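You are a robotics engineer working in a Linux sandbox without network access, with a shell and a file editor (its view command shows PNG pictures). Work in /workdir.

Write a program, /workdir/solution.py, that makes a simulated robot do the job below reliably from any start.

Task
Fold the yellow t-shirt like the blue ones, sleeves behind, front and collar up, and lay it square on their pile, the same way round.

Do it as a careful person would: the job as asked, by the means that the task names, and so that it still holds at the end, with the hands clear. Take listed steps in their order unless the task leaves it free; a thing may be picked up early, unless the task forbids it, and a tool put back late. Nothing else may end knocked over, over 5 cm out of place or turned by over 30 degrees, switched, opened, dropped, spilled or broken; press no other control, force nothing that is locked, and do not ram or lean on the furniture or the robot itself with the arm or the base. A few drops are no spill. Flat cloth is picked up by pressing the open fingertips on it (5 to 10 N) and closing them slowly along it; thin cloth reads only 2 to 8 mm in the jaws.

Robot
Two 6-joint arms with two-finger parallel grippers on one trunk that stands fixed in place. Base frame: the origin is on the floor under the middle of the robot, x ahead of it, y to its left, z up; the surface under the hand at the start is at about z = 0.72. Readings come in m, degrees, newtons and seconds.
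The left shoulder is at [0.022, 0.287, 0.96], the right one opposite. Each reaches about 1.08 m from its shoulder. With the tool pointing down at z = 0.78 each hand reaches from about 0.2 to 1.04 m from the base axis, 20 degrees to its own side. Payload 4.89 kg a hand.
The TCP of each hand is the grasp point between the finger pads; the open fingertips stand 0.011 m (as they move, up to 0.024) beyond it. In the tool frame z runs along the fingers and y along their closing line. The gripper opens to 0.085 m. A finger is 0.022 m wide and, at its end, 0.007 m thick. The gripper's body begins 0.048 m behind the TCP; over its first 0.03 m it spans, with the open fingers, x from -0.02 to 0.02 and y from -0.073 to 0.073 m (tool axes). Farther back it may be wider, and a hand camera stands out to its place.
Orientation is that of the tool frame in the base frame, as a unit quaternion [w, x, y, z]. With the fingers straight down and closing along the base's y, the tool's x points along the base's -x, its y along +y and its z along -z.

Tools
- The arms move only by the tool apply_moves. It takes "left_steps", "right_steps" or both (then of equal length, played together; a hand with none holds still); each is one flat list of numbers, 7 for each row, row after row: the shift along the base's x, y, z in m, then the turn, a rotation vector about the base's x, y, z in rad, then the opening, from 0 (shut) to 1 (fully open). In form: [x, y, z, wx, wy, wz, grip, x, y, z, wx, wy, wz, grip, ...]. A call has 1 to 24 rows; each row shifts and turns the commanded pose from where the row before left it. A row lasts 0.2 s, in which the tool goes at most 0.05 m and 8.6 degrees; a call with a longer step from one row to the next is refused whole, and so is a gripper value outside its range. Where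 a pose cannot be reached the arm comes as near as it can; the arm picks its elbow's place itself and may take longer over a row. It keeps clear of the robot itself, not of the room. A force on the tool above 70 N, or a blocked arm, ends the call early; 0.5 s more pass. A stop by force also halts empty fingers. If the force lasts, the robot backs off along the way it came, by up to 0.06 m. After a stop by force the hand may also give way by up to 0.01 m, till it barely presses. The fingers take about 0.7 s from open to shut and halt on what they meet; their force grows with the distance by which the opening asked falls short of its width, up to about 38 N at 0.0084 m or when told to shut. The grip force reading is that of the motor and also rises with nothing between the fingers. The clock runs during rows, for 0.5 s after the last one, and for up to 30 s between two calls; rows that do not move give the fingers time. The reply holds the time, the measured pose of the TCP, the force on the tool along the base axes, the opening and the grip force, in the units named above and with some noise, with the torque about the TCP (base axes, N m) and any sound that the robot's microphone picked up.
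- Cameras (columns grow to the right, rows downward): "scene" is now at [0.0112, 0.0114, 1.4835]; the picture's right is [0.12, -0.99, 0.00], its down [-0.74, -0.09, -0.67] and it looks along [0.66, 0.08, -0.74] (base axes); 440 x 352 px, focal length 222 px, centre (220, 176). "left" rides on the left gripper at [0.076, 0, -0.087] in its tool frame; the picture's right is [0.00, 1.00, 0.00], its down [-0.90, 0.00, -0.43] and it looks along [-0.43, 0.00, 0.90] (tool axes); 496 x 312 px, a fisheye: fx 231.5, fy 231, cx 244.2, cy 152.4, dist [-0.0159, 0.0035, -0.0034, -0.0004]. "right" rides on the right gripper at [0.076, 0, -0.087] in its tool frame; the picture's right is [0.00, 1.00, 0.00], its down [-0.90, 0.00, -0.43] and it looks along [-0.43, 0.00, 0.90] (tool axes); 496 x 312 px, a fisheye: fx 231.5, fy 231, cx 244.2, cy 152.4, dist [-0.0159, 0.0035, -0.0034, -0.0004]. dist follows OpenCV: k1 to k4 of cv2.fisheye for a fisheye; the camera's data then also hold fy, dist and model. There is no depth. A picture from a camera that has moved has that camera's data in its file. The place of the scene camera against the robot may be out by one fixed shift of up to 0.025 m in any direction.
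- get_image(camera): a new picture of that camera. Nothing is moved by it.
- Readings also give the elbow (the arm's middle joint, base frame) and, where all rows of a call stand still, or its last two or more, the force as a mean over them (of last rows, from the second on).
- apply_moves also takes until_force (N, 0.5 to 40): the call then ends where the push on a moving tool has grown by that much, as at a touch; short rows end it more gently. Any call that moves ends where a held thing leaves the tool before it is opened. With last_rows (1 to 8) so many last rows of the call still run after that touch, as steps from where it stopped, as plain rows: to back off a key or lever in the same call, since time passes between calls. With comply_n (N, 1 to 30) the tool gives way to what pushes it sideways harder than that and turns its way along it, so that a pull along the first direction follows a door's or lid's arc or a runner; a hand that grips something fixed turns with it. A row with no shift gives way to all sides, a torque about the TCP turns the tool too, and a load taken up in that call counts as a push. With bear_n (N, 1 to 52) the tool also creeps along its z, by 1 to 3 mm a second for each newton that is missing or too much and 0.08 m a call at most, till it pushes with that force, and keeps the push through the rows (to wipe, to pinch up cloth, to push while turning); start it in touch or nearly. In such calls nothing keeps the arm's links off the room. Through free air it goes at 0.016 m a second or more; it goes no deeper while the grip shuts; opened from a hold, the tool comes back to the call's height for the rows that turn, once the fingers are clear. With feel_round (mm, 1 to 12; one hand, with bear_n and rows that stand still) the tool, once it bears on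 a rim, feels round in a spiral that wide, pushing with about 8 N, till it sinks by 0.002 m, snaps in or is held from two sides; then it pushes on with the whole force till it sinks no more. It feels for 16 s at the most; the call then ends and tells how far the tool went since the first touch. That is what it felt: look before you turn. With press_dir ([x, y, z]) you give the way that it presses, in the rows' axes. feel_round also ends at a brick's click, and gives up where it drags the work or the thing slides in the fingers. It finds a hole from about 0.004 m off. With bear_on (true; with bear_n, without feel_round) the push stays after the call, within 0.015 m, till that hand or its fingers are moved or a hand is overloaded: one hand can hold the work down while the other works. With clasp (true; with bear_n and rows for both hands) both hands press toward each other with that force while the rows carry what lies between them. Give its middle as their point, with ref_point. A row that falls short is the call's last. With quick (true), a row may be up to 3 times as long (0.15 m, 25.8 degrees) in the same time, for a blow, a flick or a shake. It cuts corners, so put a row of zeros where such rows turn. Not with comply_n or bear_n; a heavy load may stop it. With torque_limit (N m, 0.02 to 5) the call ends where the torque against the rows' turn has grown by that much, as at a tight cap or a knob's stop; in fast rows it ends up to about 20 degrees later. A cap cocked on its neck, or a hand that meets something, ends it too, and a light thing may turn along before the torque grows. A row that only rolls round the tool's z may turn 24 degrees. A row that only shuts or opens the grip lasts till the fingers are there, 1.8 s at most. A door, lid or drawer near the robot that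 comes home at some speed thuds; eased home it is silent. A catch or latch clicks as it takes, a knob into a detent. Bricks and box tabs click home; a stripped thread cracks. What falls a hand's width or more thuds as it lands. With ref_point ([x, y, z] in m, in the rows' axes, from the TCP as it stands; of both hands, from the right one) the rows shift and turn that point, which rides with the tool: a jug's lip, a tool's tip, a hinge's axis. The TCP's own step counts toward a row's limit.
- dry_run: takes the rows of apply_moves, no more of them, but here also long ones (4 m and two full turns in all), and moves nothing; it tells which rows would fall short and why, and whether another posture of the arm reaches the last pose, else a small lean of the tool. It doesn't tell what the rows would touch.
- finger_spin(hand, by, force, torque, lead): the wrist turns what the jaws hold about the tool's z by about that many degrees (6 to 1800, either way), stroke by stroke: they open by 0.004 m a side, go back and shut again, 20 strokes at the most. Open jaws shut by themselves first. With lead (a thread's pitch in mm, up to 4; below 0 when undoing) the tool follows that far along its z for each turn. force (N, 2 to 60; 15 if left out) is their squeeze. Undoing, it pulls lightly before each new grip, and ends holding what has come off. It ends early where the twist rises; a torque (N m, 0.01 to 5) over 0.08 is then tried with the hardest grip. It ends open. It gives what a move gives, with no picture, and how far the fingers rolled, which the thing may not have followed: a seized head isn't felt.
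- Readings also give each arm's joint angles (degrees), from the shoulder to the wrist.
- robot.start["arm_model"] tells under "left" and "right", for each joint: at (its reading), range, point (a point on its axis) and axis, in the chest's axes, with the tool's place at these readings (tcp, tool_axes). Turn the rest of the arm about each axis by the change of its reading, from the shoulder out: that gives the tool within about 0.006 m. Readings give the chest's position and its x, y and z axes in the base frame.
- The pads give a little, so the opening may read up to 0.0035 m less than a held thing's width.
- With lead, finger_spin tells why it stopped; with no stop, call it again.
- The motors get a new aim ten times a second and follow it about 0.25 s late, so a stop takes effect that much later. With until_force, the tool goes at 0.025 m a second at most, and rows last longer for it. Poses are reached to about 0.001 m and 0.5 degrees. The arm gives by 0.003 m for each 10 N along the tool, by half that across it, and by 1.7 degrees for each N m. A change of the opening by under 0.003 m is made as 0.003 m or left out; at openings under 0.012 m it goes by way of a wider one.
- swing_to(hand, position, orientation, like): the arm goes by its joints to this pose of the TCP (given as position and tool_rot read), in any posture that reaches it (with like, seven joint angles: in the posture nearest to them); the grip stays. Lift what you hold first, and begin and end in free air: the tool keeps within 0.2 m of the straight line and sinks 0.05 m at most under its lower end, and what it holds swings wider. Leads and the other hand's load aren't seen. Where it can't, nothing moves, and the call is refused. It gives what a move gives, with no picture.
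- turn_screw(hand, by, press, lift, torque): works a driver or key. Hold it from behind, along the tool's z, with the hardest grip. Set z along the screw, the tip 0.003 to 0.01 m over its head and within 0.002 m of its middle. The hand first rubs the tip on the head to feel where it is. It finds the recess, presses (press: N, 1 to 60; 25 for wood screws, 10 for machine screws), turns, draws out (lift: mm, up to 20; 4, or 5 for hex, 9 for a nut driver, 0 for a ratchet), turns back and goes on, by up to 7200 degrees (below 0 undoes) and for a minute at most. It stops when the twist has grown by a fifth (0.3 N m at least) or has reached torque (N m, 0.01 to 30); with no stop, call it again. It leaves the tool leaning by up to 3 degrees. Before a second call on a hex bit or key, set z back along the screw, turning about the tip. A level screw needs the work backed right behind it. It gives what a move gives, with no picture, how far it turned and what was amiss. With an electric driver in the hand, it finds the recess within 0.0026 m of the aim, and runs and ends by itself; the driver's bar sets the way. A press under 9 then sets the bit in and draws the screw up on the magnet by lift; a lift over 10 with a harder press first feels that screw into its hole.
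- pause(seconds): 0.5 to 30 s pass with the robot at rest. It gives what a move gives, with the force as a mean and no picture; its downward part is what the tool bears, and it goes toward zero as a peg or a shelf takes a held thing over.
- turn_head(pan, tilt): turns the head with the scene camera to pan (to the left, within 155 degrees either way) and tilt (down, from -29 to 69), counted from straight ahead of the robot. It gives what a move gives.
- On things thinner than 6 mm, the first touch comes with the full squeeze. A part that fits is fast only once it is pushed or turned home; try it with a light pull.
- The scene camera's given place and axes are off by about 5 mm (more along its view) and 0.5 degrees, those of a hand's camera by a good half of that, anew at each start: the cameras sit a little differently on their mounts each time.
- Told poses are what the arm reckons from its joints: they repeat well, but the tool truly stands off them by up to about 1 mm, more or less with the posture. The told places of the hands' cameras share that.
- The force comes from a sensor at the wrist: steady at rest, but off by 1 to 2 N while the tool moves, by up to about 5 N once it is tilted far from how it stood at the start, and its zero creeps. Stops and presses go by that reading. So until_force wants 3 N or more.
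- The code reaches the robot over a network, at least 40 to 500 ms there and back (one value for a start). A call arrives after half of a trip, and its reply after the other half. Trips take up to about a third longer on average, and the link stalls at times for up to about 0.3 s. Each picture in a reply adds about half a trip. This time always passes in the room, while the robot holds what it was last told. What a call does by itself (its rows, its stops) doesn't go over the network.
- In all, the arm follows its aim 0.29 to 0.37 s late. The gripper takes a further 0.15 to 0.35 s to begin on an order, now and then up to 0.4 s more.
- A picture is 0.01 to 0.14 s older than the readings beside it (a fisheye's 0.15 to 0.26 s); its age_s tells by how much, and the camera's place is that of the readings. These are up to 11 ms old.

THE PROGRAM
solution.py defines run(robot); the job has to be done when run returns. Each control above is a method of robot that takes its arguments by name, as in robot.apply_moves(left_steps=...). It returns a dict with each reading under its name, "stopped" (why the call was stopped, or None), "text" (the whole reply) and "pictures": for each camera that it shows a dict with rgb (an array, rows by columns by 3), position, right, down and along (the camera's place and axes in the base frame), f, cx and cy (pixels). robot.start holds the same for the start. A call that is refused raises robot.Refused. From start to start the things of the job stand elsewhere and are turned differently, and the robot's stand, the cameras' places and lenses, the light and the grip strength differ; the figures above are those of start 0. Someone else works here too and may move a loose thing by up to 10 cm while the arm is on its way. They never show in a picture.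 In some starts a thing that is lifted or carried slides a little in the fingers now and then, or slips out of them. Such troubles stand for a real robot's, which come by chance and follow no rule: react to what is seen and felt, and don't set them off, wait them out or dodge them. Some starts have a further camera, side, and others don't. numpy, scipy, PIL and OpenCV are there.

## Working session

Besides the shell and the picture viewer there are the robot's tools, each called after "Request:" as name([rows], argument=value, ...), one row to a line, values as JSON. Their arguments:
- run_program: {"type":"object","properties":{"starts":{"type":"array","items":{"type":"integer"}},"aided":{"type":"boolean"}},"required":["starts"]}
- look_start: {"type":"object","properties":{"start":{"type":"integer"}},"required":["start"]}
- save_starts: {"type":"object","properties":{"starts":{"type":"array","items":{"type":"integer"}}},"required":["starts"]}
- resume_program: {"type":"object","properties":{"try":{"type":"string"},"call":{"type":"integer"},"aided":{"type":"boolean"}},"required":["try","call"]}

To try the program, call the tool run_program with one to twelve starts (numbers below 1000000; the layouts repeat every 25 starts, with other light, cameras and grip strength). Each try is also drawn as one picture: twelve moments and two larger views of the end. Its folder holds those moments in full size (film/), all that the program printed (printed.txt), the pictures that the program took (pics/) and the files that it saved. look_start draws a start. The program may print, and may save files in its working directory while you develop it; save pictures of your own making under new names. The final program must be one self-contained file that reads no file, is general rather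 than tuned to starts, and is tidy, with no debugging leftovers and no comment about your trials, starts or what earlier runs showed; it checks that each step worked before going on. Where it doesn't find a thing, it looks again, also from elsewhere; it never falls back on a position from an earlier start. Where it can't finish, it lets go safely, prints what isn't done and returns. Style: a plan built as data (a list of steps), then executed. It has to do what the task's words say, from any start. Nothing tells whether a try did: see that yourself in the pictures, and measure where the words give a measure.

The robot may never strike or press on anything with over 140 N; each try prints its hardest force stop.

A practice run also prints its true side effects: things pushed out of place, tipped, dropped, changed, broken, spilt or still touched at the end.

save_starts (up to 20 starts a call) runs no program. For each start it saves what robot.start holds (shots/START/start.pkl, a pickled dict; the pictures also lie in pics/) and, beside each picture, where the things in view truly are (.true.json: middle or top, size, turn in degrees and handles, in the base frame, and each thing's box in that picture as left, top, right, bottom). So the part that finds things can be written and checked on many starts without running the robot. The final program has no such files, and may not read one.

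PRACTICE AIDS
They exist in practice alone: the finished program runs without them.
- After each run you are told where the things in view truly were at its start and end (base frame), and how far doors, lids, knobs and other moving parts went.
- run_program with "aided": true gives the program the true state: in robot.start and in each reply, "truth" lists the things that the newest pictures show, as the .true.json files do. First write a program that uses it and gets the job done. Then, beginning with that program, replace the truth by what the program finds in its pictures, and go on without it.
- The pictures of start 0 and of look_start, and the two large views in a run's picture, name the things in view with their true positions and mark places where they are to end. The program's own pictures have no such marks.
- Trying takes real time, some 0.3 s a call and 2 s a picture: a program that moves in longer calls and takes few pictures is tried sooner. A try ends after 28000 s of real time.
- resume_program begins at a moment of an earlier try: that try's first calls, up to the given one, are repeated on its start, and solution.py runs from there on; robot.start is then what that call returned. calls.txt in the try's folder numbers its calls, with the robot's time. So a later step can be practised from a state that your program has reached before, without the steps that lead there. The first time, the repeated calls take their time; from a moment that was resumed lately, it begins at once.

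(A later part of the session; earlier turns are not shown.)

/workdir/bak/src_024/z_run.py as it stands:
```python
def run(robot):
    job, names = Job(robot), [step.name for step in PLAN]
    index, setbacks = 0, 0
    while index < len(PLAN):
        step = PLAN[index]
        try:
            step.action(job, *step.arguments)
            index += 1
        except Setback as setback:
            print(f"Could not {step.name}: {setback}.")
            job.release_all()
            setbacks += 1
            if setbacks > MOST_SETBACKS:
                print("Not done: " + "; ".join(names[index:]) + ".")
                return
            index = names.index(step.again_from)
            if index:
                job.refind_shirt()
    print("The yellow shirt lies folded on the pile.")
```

```bash
cd /workdir && cat src/d_skills.py
```

```text
# ---------------------------------------------------------------- handling cloth

WIPE = 0.035


@dataclass
class Grip:
    """A pinch at an edge: one finger stands `bite` inside it, the other comes in from `outside` of it.

    The fingers lean inward by `rake`; the cloth is up to `top` high; the hand is going to turn by `turn`."""
    edge: np.ndarray
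    inward: np.ndarray
    bite: float = 0.03
    rake: float = 0.07
    top: float = 0.015
    outside: float = 0.012
    turn: float = 0.0
    force: float = 4.5

    @property
    def spot(self):
        return self.edge + self.bite * self.inward


def pinch_effort(hand, edge, inward):
    """Far out the fingers must lean, which is bad where they then point out of the cloth."""
    return effort(hand, edge) + 5 * over(lean_needed(hand, edge), 0) * over(-dot(outward(hand, edge), inward), 0)


def pair_up(grips):
    """Give one of two grips to each hand."""
    options = [dict(zip(HANDS, order)) for order in (grips, grips[::-1])]
    return min(options, key=lambda option: pair_effort({hand: grip.edge for hand, grip in option.items()}))


def touching(xy, height, yaw, tilt, opening):
    """The pose whose lowest fingertip edge is at this height, with the fingertips round `xy`."""
    along, aside = abs(tilt @ left_of(heading(yaw))), abs(tilt @ heading(yaw))
    lift = opening / 2 * np.sin(along) + 0.011 * np.sin(aside)
    return Pose(at(xy, height + lift) + tips_short(opening) * finger_axis(tilt), yaw, tilt, opening)


class Pinch:
    """The poses by which a hand takes a grip, closing as nearly across the edge as its reach allows."""

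    def __init__(self, hand, grip, splay):
        turn, extra, aside = (values.ravel() for values in np.meshgrid(
            np.radians(np.arange(-90, 91, 10)), np.arange(0, 0.45, 0.05), np.linspace(-0.72, 0.72, 49)))
        closing = heading(bearing(grip.inward) + turn)
        tilts = (grip.rake * np.cos(turn) + extra)[:, None] * closing + aside[:, None] * left_of(closing)
        short = sum(strain(hand, at(xy, 0.01), tilts) for xy in (grip.edge, grip.spot))
        crowding = over(norm(splay), tilts @ unit(splay))
        best = (turn ** 2 + 3 * extra ** 2 + aside ** 2 + 1000 * short + 30 * crowding).argmin()
        if short[best] > 0.005:
            raise Setback(f"the cloth is out of the {hand} hand's reach")
        squareness = np.cos(turn[best])
        self.tilt, self.width = tilts[best], max(grip.bite + grip.outside * squareness, 0.024)
        self.yaw = easy_yaw(hand, grip.edge, closing[best], grip.turn)
        depth = (grip.bite - grip.outside) / 2 * squareness ** 2 + 0.55 * grip.bite * (1 - squareness ** 2)
        self.start = grip.edge + depth * grip.inward
        self.travel = self.width / 2 * squareness * closing[best]

    def pose(self, height, share_open=1.0):
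        return touching(self.start + (1 - share_open) * self.travel, height, self.yaw, self.tilt, share_open * self.width)


@dataclass
class Throw:
    """Where a held edge is folded to, how high it lies there and how far it is wiped flat."""
    target: np.ndarray
    height: float
    wipe: float = WIPE


@dataclass
class Lay:
    """Cloth that hangs `hang` long is let down while the hands go `run` along `way`, their middle ending at `end`.

    `offsets` puts each holding hand to the left of that way."""
    end: np.ndarray
    way: np.ndarray
    run: float
    hang: float
    offsets: dict
    splay: float = 0.0
    cost: float = 0.0

    def spots(self, before_end=0.0):
        return {hand: self.end - before_end * self.way + offset * left_of(self.way) for hand, offset in self.offsets.items()}


class Cell:
    """The robot at its table: looking, pinching, folding over, laying down and sliding."""

    def __init__(self, robot):
        self.robot, self.arms = robot, Arms(robot)
        self.table = self.pile = self.sheet = None
        self.pending = []

    # ---- moving about and looking

    def travel(self, goals, after=()):
        """Go through the air; hands that have just let go draw back first."""
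        before, self.pending = self.pending, []
        self.arms.travel(goals, before, after)

    def shoot(self, *cameras):
        return [View(self.robot.get_image(camera=camera)["pictures"][camera], camera, self.arms.reading)
                for camera in cameras]

    @staticmethod
    def viewpoint(hand, target, height, aside):
        """A pose with the target in the free part of the hand's picture, `aside` to the hand's own side of it."""
        way = outward(hand, target)
        for lean in np.radians([-8, -3, -14, 2, -20, 7, 12, 17, 22, 27, 32, 38, 45]):
            pose = Pose(np.zeros(3), float(bearing(way)), lean * way, FULL_OPEN)
            eye = target - height * np.tan(lean + 0.26) * way + SIDE[hand] * aside * left_of(way)
            pose.position = at(eye, height) - pose.rotation().apply([0.076, 0, -0.087 - SHUT_TIPS])
            if radius(hand, pose.position) > 0.33 and strain(hand, pose.position, pose.tilt) == 0:
                return pose
        return None

    def look(self, target, hands, height, aside=0.0):
        """Views of a place on the table from these hands; an empty hand that does not look gives way."""
        idle = {hand: resting_pose(hand, target) for hand in HANDS if self.is_free(hand)}
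        for aside in np.arange(aside + 0.1 * (len(hands) - 1), 0.45, 0.03):
            looking = {hand: pose for hand in hands if (pose := self.viewpoint(hand, target, height, aside))}
            if gap_along({hand: [pose] for hand, pose in {**self.arms.pose, **idle, **looking}.items()}) > 0.04:
                break
        self.travel({**idle, **looking}, after=[{hand: {} for hand in idle}] * 2)
        return self.shoot(*looking)

    def is_free(self, hand):
        return self.arms.pose[hand].opening > 0 or any(hand in point for point in self.pending)

    def see(self, target, hands=HANDS, height=0.48, level=0.004):
        """Map the shirt, which is expected at the target, looking again at what is hidden of it."""
        views = self.look(target, hands, height)
        self.sheet = Sheet(views, target, self.table, level)
        for _ in range(2):
            if len(self.sheet.hidden) < 8 or not all(map(self.is_free, HANDS)):
                break
            spot = self.sheet.hidden[norm(self.sheet.hidden - self.sheet.centre).argmax()]
            views += self.look(spot, [self.best_hand(spot)], height)
            self.sheet = Sheet(views, self.sheet.centre, self.table, level)
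        return self.sheet

    def room(self, xy):
        """The distance to the table's edge or the pile."""
        return np.minimum(self.table.margin(xy), self.pile.distance(xy) - 0.025)

    @staticmethod
    def best_hand(*spots):
        return min(HANDS, key=lambda hand: sum(effort(hand, xy) + 0.5 * abs(radius(hand, xy) - 0.62) for xy in spots))

    # ---- pinching and letting go

    def on_table(self, grip):
        """The grip, moved inward till its outer finger stands on the table and cannot catch on the edge."""
        shifts = np.arange(0, 0.08, 0.002)
        margins = self.table.margin(grip.edge + (shifts[:, None] - grip.outside) * grip.inward)
        return replace(grip, edge=grip.edge + shifts[np.minimum(margins, 0.006).argmax()] * grip.inward)

    def plan_pinches(self, grips, least_splay):
        """The pinches for these grips, and the poses of a hand that is holding on, with the arms clear of each other."""
        holding = {hand: self.arms.pose[hand] for hand in HANDS if hand not in grips and not self.is_free(hand)}
        spots = {hand: grips[hand].edge if hand in grips else self.arms.pose[hand].position[:2] for hand in HANDS}
        for splays in (pair for pair in SPLAY_PAIRS if min(pair.values()) >= least_splay):
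            pinches = {hand: Pinch(hand, grip, splays[hand] * splay_way(hand, spots)) for hand, grip in grips.items()}
            others = {hand: splayed(hand, pose, splays[hand], spots) for hand, pose in holding.items()}
            track = {**{hand: [pose] * 2 for hand, pose in others.items()},
                     **{hand: [pinch.pose(0.03), pinch.pose(0.0, 0.0)] for hand, pinch in pinches.items()}}
            if len(track) == 1 or gap_along(track).min() > ARM_GAP - 0.004:
                return pinches, others
        raise Setback("the arms are in each other's way")

    def pinch(self, grips, least_splay=0.0):
        """Press the open fingertips on the cloth and close them along it; a hand that misses tries once more."""
        for _ in range(2):
            grips = {hand: self.on_table(grip) for hand, grip in grips.items()}
            self.squeeze(grips, *self.plan_pinches(grips, least_splay))
            grips = {hand: replace(grip, bite=grip.bite + 0.018, outside=0.015, force=6.0)
                     for hand, grip in grips.items() if not self.arms.holds(hand)}
            if not grips:
                return
            self.let_go(grips)
        raise Setback("the fingers caught no cloth")

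    def squeeze(self, grips, pinches, others):
        arms = self.arms
        if any(norm(pose.tilt - arms.pose[hand].tilt) > 0.05 for hand, pose in others.items()):
            arms.move({hand: vars(pose) for hand, pose in others.items()})
        tops = {hand: grip.top + self.pile.height * (self.pile.distance(grip.spot) < 0.03) for hand, grip in grips.items()}
        goals = {OTHER[hand]: resting_pose(OTHER[hand], grip.edge) for hand, grip in grips.items()
                 if self.is_free(OTHER[hand])}
        goals.update({hand: pinch.pose(tops[hand] + 0.06) for hand, pinch in pinches.items()})
        self.travel(goals, after=[{}, {**{hand: vars(pinch.pose(tops[hand])) for hand, pinch in pinches.items()}, "step": 0.032}])
        levels = {}
        for hand, pinch in pinches.items():
            arms.move({hand: vars(pinch.pose(-0.005))}, step=0.02, until_force=grips[hand].force)
            levels[hand] = arms.position(hand)[2] - pinch.pose(0.0).position[2] - 0.00045 * grips[hand].force
        arms.move(*({hand: vars(pinch.pose(levels[hand], share)) for hand, pinch in pinches.items()}
                    for share in (0.8, 0.6, 0.4, 0.3, 0.0)))
        if any(arms.reading[hand + "_opening"] > 0.016 for hand in pinches):
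            arms.reading = self.robot.pause(seconds=0.5)

    def let_go(self, hands, wipes=None):
        """Open these hands and draw them up, first wiping the held edge flat by `wipes`; done with the next travel."""
        def drawn(share, lift):
            return {hand: dict(position=self.arms.pose[hand].position + [*(share * wipes[hand] if wipes else (0, 0)), lift])
                    for hand in hands}
        self.pending = [{hand: dict(opening=0.03) for hand in hands}] * 2 + [
            {**drawn(1.0, 0.004), "step": 0.036}, {**drawn(1.3, 0.075), "step": 0.04}]

    def check_hold(self, hands):
        if not all(map(self.arms.holds, hands)):
            raise Setback("the cloth slipped out of the fingers")

    def release_all(self):
        """Lower whatever is held to the table, let go of it and lift the hands."""
        arms = self.arms
        if not self.pending:
            high = {hand: dict(position=at(arms.pose[hand].position[:2], 0.08)) for hand in HANDS
                    if arms.holds(hand) and arms.pose[hand].position[2] > TABLE_Z + 0.09}
            if high:
                arms.move(high)
            self.let_go([hand for hand in HANDS if arms.pose[hand].opening == 0 or arms.pose[hand].position[2] < TABLE_Z + 0.15])
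        before, self.pending = self.pending, []
        if any(hand in before[0] for hand in HANDS):
            arms.move(*before)

    # ---- folding over

    def fold_over(self, throws, arch):
        """Carry the held edge over on arcs, set it down from above and leave it there."""
        begin = dict(self.arms.pose)
        runs = {hand: throw.target - begin[hand].position[:2] for hand, throw in throws.items()}

        def on_arc(hand, share):
            pose, way, throw = begin[hand], unit(runs[hand]), throws[hand]
            xy = pose.position[:2] + (0.25 * (1 - np.cos(np.pi * share)) + 0.5 * share) * runs[hand]
            height = arch * norm(runs[hand]) * np.sin(np.pi * share) + (throw.height + 0.02) * share + 0.005
            return replace(pose, position=at(xy, height), tilt=pose.tilt - share * (pose.tilt @ way + 0.38) * way)

        count = max(5, int(max(map(norm, runs.values())) / 0.03))
        track = {hand: [on_arc(hand, (i + 1) / count) for i in range(count)] for hand in throws}
        track = kept_apart(track) if len(throws) == 2 else track
        self.arms.move(*({hand: vars(track[hand][i]) for hand in throws} for i in range(count)),
                       {**{hand: dict(position=at(throw.target, throw.height)) for hand, throw in throws.items()}, "step": 0.013})
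        self.check_hold(throws)
        self.let_go(throws, {hand: throw.wipe * unit(runs[hand]) for hand, throw in throws.items()})

    # ---- laying down what hangs from the hands

    def plan_lay(self, offsets, hang, breadth, wish, near):
        """The best lay for cloth that spreads `breadth` to each side; `wish` adds its own cost for ends and ways."""
        spots = Grid(np.array([0.6, 0.0]), 0.9, 0.025).xy
        usable = self.table.margin(spots) > 0.03
        for hand, offset in offsets.items():
            usable &= radius(hand, spots) < 1.04 + abs(offset)
        ways = heading(np.radians(np.arange(0, 360, 6)))
        ends, ways = np.repeat(spots[usable], len(ways), 0), np.tile(ways, (usable.sum(), 1))

        def hands_cost(lay, back, height):
            spots = lay.spots(back)
            return pair_effort(spots, height) if len(spots) == 2 else sum(effort(*item, height) for item in spots.items())

        cost = hands_cost(Lay(ends, ways, hang, hang, offsets), 0.0, 0.0)
        half = max(map(abs, offsets.values())) + 0.02
        for along in np.linspace(0, 1, 4):
            width = half + min(1.0, 1.5 * along) * (breadth - half)
            room = np.min([self.room(ends - along * hang * ways + side * width * left_of(ways))
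                           for side in np.linspace(-1, 1, 5)], 0)
            cost += 18 * over(0.02, room) + 0.75 * over(0.07, room)
        keep = cost < cost.min() + 2.5
        ends, ways = ends[keep], ways[keep]
        cost = cost[keep] + wish(ends, ways) + 0.3 * norm(ends - hang / 2 * ways - near)
        runs = hang * np.array([1.12, 1.0, 0.88])
        costs = np.array([cost + 8 * (runs[0] - run) + 0.3 * hands_cost(Lay(ends, ways, run, hang, offsets), run, hang + 0.04)
                          for run in runs])
        for index in np.argsort(costs, None)[:300]:
            i, j = np.unravel_index(index, costs.shape)
            lay = Lay(ends[j], ways[j], runs[i], hang, offsets, cost=costs[i, j])
            if len(offsets) == 2:
                lay.splay = max(splay_needed(lay.spots(back), height)
                                for back, height in ((-0.05, 0.05), (0.0, 0.02), (lay.run, hang + 0.04)))
            if lay.splay < 1:
                return lay
        raise Setback("there is no room to lay the shirt down")

    def turn_for(self, lay, spots):
        """How far hands that hold at these spots turn on their way to a lay."""
        if len(spots) == 2:
            before, after = (wrap(bearing(pair["left"] - pair["right"]) - np.pi / 2) for pair in (spots, lay.spots()))
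            return after - before
        hand, = spots
        liked = mid_yaw(hand, lay.spots(lay.run / 2)[hand])
        return liked + wrap(bearing(lay.way) + np.pi / 2 - liked, np.pi) - self.arms.pose[hand].yaw

    def hoist(self, lay):
        """Lift the held cloth clear of the table and carry it to where the lay begins."""
        begin = {hand: self.arms.pose[hand] for hand in lay.offsets}
        spots, goals = {hand: pose.position[:2] for hand, pose in begin.items()}, lay.spots(lay.run)
        middle, goal = (np.mean(list(points.values()), 0) for points in (spots, goals))
        turn, top = self.turn_for(lay, spots), lay.hang + 0.04
        splay = max(lay.splay, min(splay_needed(spots, 0.03), 0.36)) if len(spots) == 2 else 0.0

        def holding(centre, height, share):
            point = {}
            for hand, pose in begin.items():
                arm = spots[hand] - middle
                out = heading(bearing(arm) + share * turn)
                span = (1 - share) * norm(arm) + share * abs(lay.offsets[hand])
                point[hand] = dict(position=at(centre + span * out, height), yaw=pose.yaw + share * turn,
                                   tilt=-(splay + share * (lay.splay - splay)) * out)
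            return point

        rise = middle + 0.7 * (self.sheet.centre - middle)
        while norm(rise - goal) > 0.02 and any(effort(hand, rise + spots[hand] - middle, top) > 0.7 for hand in spots):
            rise = rise + 0.1 * (goal - rise)
        aside = {hand: vars(max((resting_pose(hand, xy) for xy in (rise, goal, lay.end)), key=lambda pose: SIDE[hand] * pose.yaw))
                 for hand in HANDS if hand not in begin}
        self.arms.move({**holding(rise, 0.85 * top, 0.0), **aside},
                       *(holding(rise + share * (goal - rise), top, share) for share in (0.25, 0.5, 0.75, 1.0)))

    def pull_taut(self, lay):
        """Draw the hands apart till the cloth between them pulls."""
        arms = self.arms
        away = {hand: np.sign(offset) * np.append(left_of(lay.way), 0) for hand, offset in lay.offsets.items()}
        arms.move({hand: dict(position=arms.position(hand) + 0.05 * away[hand]) for hand in HANDS}, step=0.005, until_force=3.5)
        half = norm(arms.position("left") - arms.position("right")) / 2 - 0.005
        return replace(lay, offsets={hand: np.sign(offset) * half for hand, offset in lay.offsets.items()})

    def shake(self):
        tops = {hand: self.arms.pose[hand].position for hand in HANDS}
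        self.arms.move(*({hand: dict(position=top + [0, 0, lift]) for hand, top in tops.items()}
                         for lift in (0.1, 0, 0.1, 0, 0)), step=0.13)

    def lay_down(self, lay, low=0.012):
        """Let the cloth down from its lower end on, with the fingers trailing."""
        def holding(back, height, trail):
            return {hand: dict(position=at(xy, height),
                               tilt=-trail * lay.way - lay.splay * np.sign(lay.offsets[hand]) * left_of(lay.way))
                    for hand, xy in lay.spots(back).items()}
        self.arms.move(holding(lay.run, min(lay.run, lay.hang), 0.0),
                       holding(over(lay.run, lay.hang) + 0.03, low + 0.025, 0.3),
                       {**holding(0.0, low, 0.35), "step": 0.025}, step=0.02 + 0.055 * lay.hang)

    # ---- sliding a folded shirt

    def slide(self, hand, spot, stops):
        """Press lightly on the shirt at a spot and take that spot through the stops, each a (place, turn)."""
        arms, width, (end, turn) = self.arms, 0.075, stops[-1]
        yaw = easy_yaw(hand, end, left_of(outward(hand, end)), -turn) - turn

        def resting(xy, height, turn):
            facing = heading(yaw + turn)
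            cosine = facing @ outward(hand, xy)
            lean = over(lean_needed(hand, xy, 0.01) * 1.1, 0) * np.sign(cosine) / max(abs(cosine), 0.8)
            return touching(xy, height, yaw + turn, lean * facing, width)

        self.travel({hand: resting(spot, 0.09, 0.0), OTHER[hand]: resting_pose(OTHER[hand], spot)},
                    after=[{}, {hand: vars(resting(spot, 0.026, 0.0)), "step": 0.033}])
        if not arms.move({hand: vars(resting(spot, -0.003, 0.0))}, step=0.02, until_force=3.0):
            raise Setback("the fingers did not find the folded shirt")
        level = arms.position(hand)[2] - resting(spot, 0.0, 0.0).position[2]
        waypoints = []
        for (a, first), (b, last) in zip([(spot, 0.0), *stops], stops):
            count = int(max(norm(b - a) / 0.028, abs(last - first) / 0.12)) + 1
            waypoints += [{hand: vars(resting(a + share * (b - a), level, first + share * (last - first)))}
                          for share in np.arange(1, count + 1) / count]
        arms.move(*waypoints)
        self.pending = [{hand: dict(position=arms.pose[hand].position + [0, 0, 0.075])}]
```

```bash
cd /workdir && cat src/e_plans.py src/z_run.py
```

```text
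# ---------------------------------------------------------------- judging the shirt

def face_up(match):
    return max(score for name, score in match.strokes.items() if "front neck" in name) > 0.3


def side_reach(sheet, shirt, side, y):
    """How far the cloth reaches to one side of the shirt's middle line."""
    return sheet.extent(shirt.place(0, y), side * left_of(shirt.ahead))


def shoulders_free(sheet, yoke):
    """Whether both shoulder seams lie on the outline, with the sleeves joining on."""
    return yoke.score > 0.6 and sheet.area > 0.055 and all(
        yoke.strokes["shoulder", side] > 0.45 and norm(sheet.outline - yoke.place(side * SHOULDER[0], SHOULDER[1])).min() < 0.014
        for side in (1, -1))


def middle_at(sheet, shirt, ys):
    """How far the middle of the cloth lies to the left of the shirt's middle line, at these distances from the collar."""
    return np.median([side_reach(sheet, shirt, 1, y) - side_reach(sheet, shirt, -1, y) for y in ys]) / 2


def shirt_frame(neck, waist):
    ahead = unit(neck - waist)
    return Frame(neck + NECK[1] * ahead, ahead)


def flat_shirt(sheet, yoke):
    """The shirt's frame if its body lies spread out and smooth, else None; sleeves and corners may be turned in."""
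    shirt = shirt_frame(yoke.place(*NECK), yoke.place(middle_at(sheet, yoke, (0.28, WAIST, 0.34)), WAIST))
    panel = shirt.place(*np.meshgrid(np.linspace(-0.1, 0.1, 40), np.linspace(0.04, 0.39, 70)))
    reach = [side_reach(sheet, shirt, side, y) for side in (1, -1) for y in (0.11, 0.15, 0.22, 0.28, 0.34)]
    ends = np.array([sheet.extent(shirt.place(x, 0), -shirt.ahead) for x in (-0.09, -0.03, 0.03, 0.09)])
    spread = (yoke.score > 0.63 and yoke.strokes["collar"] > 0.6 and shirt.ahead @ yoke.ahead > 0.985
              and np.abs(ends - LENGTH).max() < 0.029 and sheet.creases(panel) < 0.022 and min(reach) > HALF_WIDTH - 0.024)
    return shirt if spread else None


def shoulder_grips(yoke):
    return pair_up([Grip(yoke.place(side * SHOULDER[0], SHOULDER[1]), -yoke.ahead) for side in (1, -1)])


def end_grips(sheet, frame, xs, y, **style):
    """Two grips, at these x, on the cloth's end beyond `y`."""
    starts = [frame.place(x, y) for x in xs]
    return pair_up([Grip(start - sheet.extent(start, -frame.ahead) * frame.ahead, frame.ahead, **style) for start in starts])


def hem_grips(sheet, tail):
    """Grips on the hem's corners: across the hem if it faces the robot, else from the sides."""
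    if tail.ahead @ tail.place(*HEM) > 0:
        xs = [side * np.clip(side_reach(sheet, tail, side, LENGTH - 0.025) - 0.018, 0.095, HALF_WIDTH - 0.026) for side in (1, -1)]
        return end_grips(sheet, tail, xs, LENGTH - 0.06)
    return pair_up([Grip(tail.place(side * HALF_WIDTH, LENGTH - 0.025), -side * left_of(tail.ahead)) for side in (1, -1)])


def can_take(grips):
    spots = {hand: grip.edge for hand, grip in grips.items()}
    return pair_effort(spots) < 1.6 and splay_needed(spots, 0.03) < 1


def side_effort(shirt, side, hand):
    """How awkward it is to fold a side with its cuff in this hand and its hem in the other."""
    holds = {hand: CUFF, OTHER[hand]: SIDE_END}
    edges, ends = ({hand: shirt.place(side * (x + share * (0.2 - 2 * x)), y) for hand, (x, y) in holds.items()} for share in (0, 1))
    return sum(pinch_effort(hand, edges[hand], -side * left_of(shirt.ahead)) + effort(hand, ends[hand]) for hand in HANDS) + sum(
        5 * over(np.abs(wrap(bearing(spots["left"] - spots["right"]) - np.pi / 2)), 1.92) for spots in (edges, ends))


def lone_effort(shirt, side, hand):
    """How awkward it is to fold a side with one hand, which makes a less even crease than two."""
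    return 1.5 + sum(pinch_effort(hand, shirt.place(side * x, y), -side * left_of(shirt.ahead)) for x, y in (CUFF, SIDE_END))


def faults(sheet, packet, pile):
    """What keeps a folded shirt from looking like those on the pile."""
    collar = Tracer(sheet).find(FOLDED_NECKLINE, NECK, packet.ahead, slack=0.15)
    x, y = packet.local(collar.place(*NECK))
    top = packet.place(*np.meshgrid(np.linspace(-0.07, 0.07, 30), np.linspace(-0.02, 0.09, 24)))
    tests = {"its size is off": max(abs(packet.width - pile.width), abs(packet.length - pile.length - 0.002)) > 0.023,
             "something sticks out": packet.distance(sheet.outline).max() > 0.015,
             "it is not square": sheet.area < 0.885 * packet.width * packet.length,
             "its top is creased": sheet.creases(top) > 0.05,
             "its collar does not show in the middle": not face_up(collar) or abs(x) > 0.02 or y > -0.06}
    return [fault for fault, found in tests.items() if found]


# ---------------------------------------------------------------- the way onto the pile

CORNER_BITE, TOW_LENGTH = 0.045, 0.16


@dataclass
class Aim:
    """A shirt towed by a corner falls short `aside` and `along`, and trails `slew` nearer its length than its diagonal."""
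    aside: float = 0.005
    along: float = 0.006
    slew: float = 0.14

    def course(self, packet, side):
        return bearing(packet.fold_corner(side) - packet.origin) + side * self.slew

    def corrected(self, packet, pile, side):
        x, y = pile.local(packet.place(side * 0.065, 0.08))
        misses = np.array([0.065 - side * x, 0.08 - y, side * wrap(bearing(pile.ahead) - bearing(packet.ahead))])
        return Aim(*([*vars(self).values()] + 0.7 * np.clip(misses, [-0.03, -0.03, -0.2], [0.03, 0.03, 0.2])))


def plan_approach(cell, packet, hand, side, aim):
    """Where the folded shirt has to lie to be drawn onto the pile by this corner of its fold: frame and cost.

    Best is straight behind the pile's opposite corner; where that is out of reach it starts from further round."""
    goal = replace(packet, origin=cell.pile.origin, ahead=cell.pile.ahead)
    diagonal = goal.fold_corner(side) - goal.origin
    swing, gap, veer = (values.ravel() for values in np.meshgrid(
        np.radians(np.arange(-100, 101, 5)), np.arange(0.05, 0.2, 0.015), np.radians(np.arange(-60, 61, 5))))
    tip = goal.origin - diagonal - gap[:, None] * heading(bearing(diagonal) + swing)
    course = heading(bearing(diagonal) + veer)
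    start = replace(packet, origin=tip - norm(diagonal) * course, ahead=heading(bearing(goal.ahead) + veer))
    lean = over(lean_needed(hand, tip), 0)
    knuckle = tip + 0.02 * course - 0.2 * over(lean, 0.1)[:, None] * outward(hand, tip)
    astray = dot(tip - goal.fold_corner(side), left_of(heading(aim.course(goal, side))))
    cost = (2 * veer ** 2 + 40 * astray ** 2 + 2 * gap + pinch_effort(hand, tip, -course) + 4 * lean ** 2
            + effort(hand, tip - 0.08 * course) + 40 * over(0.03, cell.pile.distance(knuckle)))
    for x in (-0.5, 0, 0.5):
        for y in (-0.5, 0, 0.5):
            cost += 30 * over(0.0, cell.room(start.place(x * packet.width, y * packet.length)))
    best = cost.argmin()
    return replace(start, origin=start.origin[best], ahead=start.ahead[best]), cost[best]


def plan_retreat(cell, packet, hand):
    """By which corner of its fold the shirt is drawn off the pile, and to which frame."""
    options = []
    for side in (1, -1):
        corner = packet.fold_corner(side)
        for turn in np.radians(np.arange(-80, 81, 5)):
            way = heading(bearing(corner - packet.origin) + turn)
            tip = corner + 0.33 * way
            goal = replace(packet, origin=tip - norm(corner - packet.origin) * way, ahead=heading(bearing(packet.ahead) + turn))
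            cost = (turn ** 2 + effort(hand, tip) + effort(hand, goal.origin) + pinch_effort(hand, corner, unit(packet.origin - corner))
                    + 30 * over(0.02, cell.table.margin(tip)) + 30 * over(0.1, cell.room(goal.origin)))
            options.append((cost, side, goal))
    return min(options, key=lambda option: option[0])[1:]


def plan_slide(cell, hand, packet, start):
    """The spot to press, the stops on its way and their cost: turn while clear of the pile, then go straight."""
    inset = np.clip(radius(hand, start.origin) - 0.9, 0, 0.06)
    pressed = start.local(start.origin - inset * outward(hand, start.origin))
    spot, end = packet.place(*pressed), start.place(*pressed)
    via = Grid(packet.origin, 0.6, 0.03).xy.reshape(-1, 2)
    cost = norm(via - packet.origin) + norm(via - start.origin) + 0.5 * over(0.3, norm(via - packet.origin)) * 0.2
    for share in np.linspace(0.2, 1, 5):
        turning, going = packet.origin + share * (via - packet.origin), start.origin + share * (via - start.origin)
        cost += 20 * (over(0.165, cell.pile.distance(turning)) + over(0.1, cell.table.margin(turning))
                      + over(radius(hand, turning), 0.88) + over(0.38, np.minimum(radius(hand, turning), radius(hand, going))))
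        for x, y in ((-1, -1), (-1, 0), (-1, 1), (0, -1), (0, 1), (1, -1), (1, 0), (1, 1)):
            rim = going + start.place(x * packet.width / 2, y * packet.length / 2) - start.origin
            cost += 20 * (over(0.015, cell.pile.distance(rim)) + over(-0.03, cell.table.margin(rim)))
    turn = wrap(bearing(start.ahead) - bearing(packet.ahead))
    return spot, [(via[cost.argmin()] + end - start.origin, turn), (end, turn)], cost.min()


def plan_tow(hand, begin, first, end, last):
    """The path for a held corner after which the shirt, trailing like a cart, has turned from one bearing to another."""
    lead, tail, steer_in, steer_out = (values.reshape(-1, 1) for values in np.meshgrid(
        *[[0.04, 0.08, 0.13, 0.19]] * 2, np.radians(np.arange(-50, 51, 10)), np.radians(np.arange(-40, 41, 2.5))))
    s = np.linspace(0, 1, 30)[:, None]
    paths = ((1 - s) ** 3 * begin + 3 * s * (1 - s) ** 2 * (begin + lead[..., None] * heading(first + steer_in))
             + 3 * s ** 2 * (1 - s) * (end - tail[..., None] * heading(last + steer_out)) + s ** 3 * end)
    steps = np.diff(paths, axis=1)
    lengths, ways, courses = norm(steps), bearing(steps), np.full(paths.shape[:2], first)
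    for i in range(len(s) - 1):
        courses[:, i + 1] = courses[:, i] + np.sin(ways[:, i] - courses[:, i]) * lengths[:, i] / TOW_LENGTH
    steering = wrap(ways - courses[:, :-1])
    best = (0.3 * lengths.sum(1) + ((steering ** 2 + 4 * steering ** 4) * lengths).sum(1)
            + 60 * wrap(courses[:, -1] - last) ** 2 + 20 * over(radius(hand, paths).max(1), 1.0)).argmin()
    run = np.concatenate([[0], np.cumsum(lengths[best])])
    stations = np.linspace(0, run[-1], int(run[-1] / 0.025) + 2)
    path = np.stack([np.interp(stations, run, values) for values in paths[best].T], -1)
    return stations, path, np.interp(stations, run, courses[best])


MOST_SETBACKS = 8


def run(robot):
    job, names = Job(robot), [step.name for step in PLAN]
    index, setbacks, recovered = 0, 0, True
    while index < len(PLAN) and setbacks <= MOST_SETBACKS:
        step = PLAN[index]
        try:
            if not recovered:
                job.recover()
                recovered = True
            step.action(job, *step.arguments)
            index += 1
        except Setback as setback:
            print(f"Could not {step.name}: {setback}.")
            index, setbacks, recovered = names.index(step.again_from), setbacks + 1, False
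    if index < len(PLAN):
        with suppress(Setback):
            job.release_all()
        print("Not done: " + "; ".join(names[index:]) + ".")
    else:
        print("The yellow shirt lies folded on the pile.")
```

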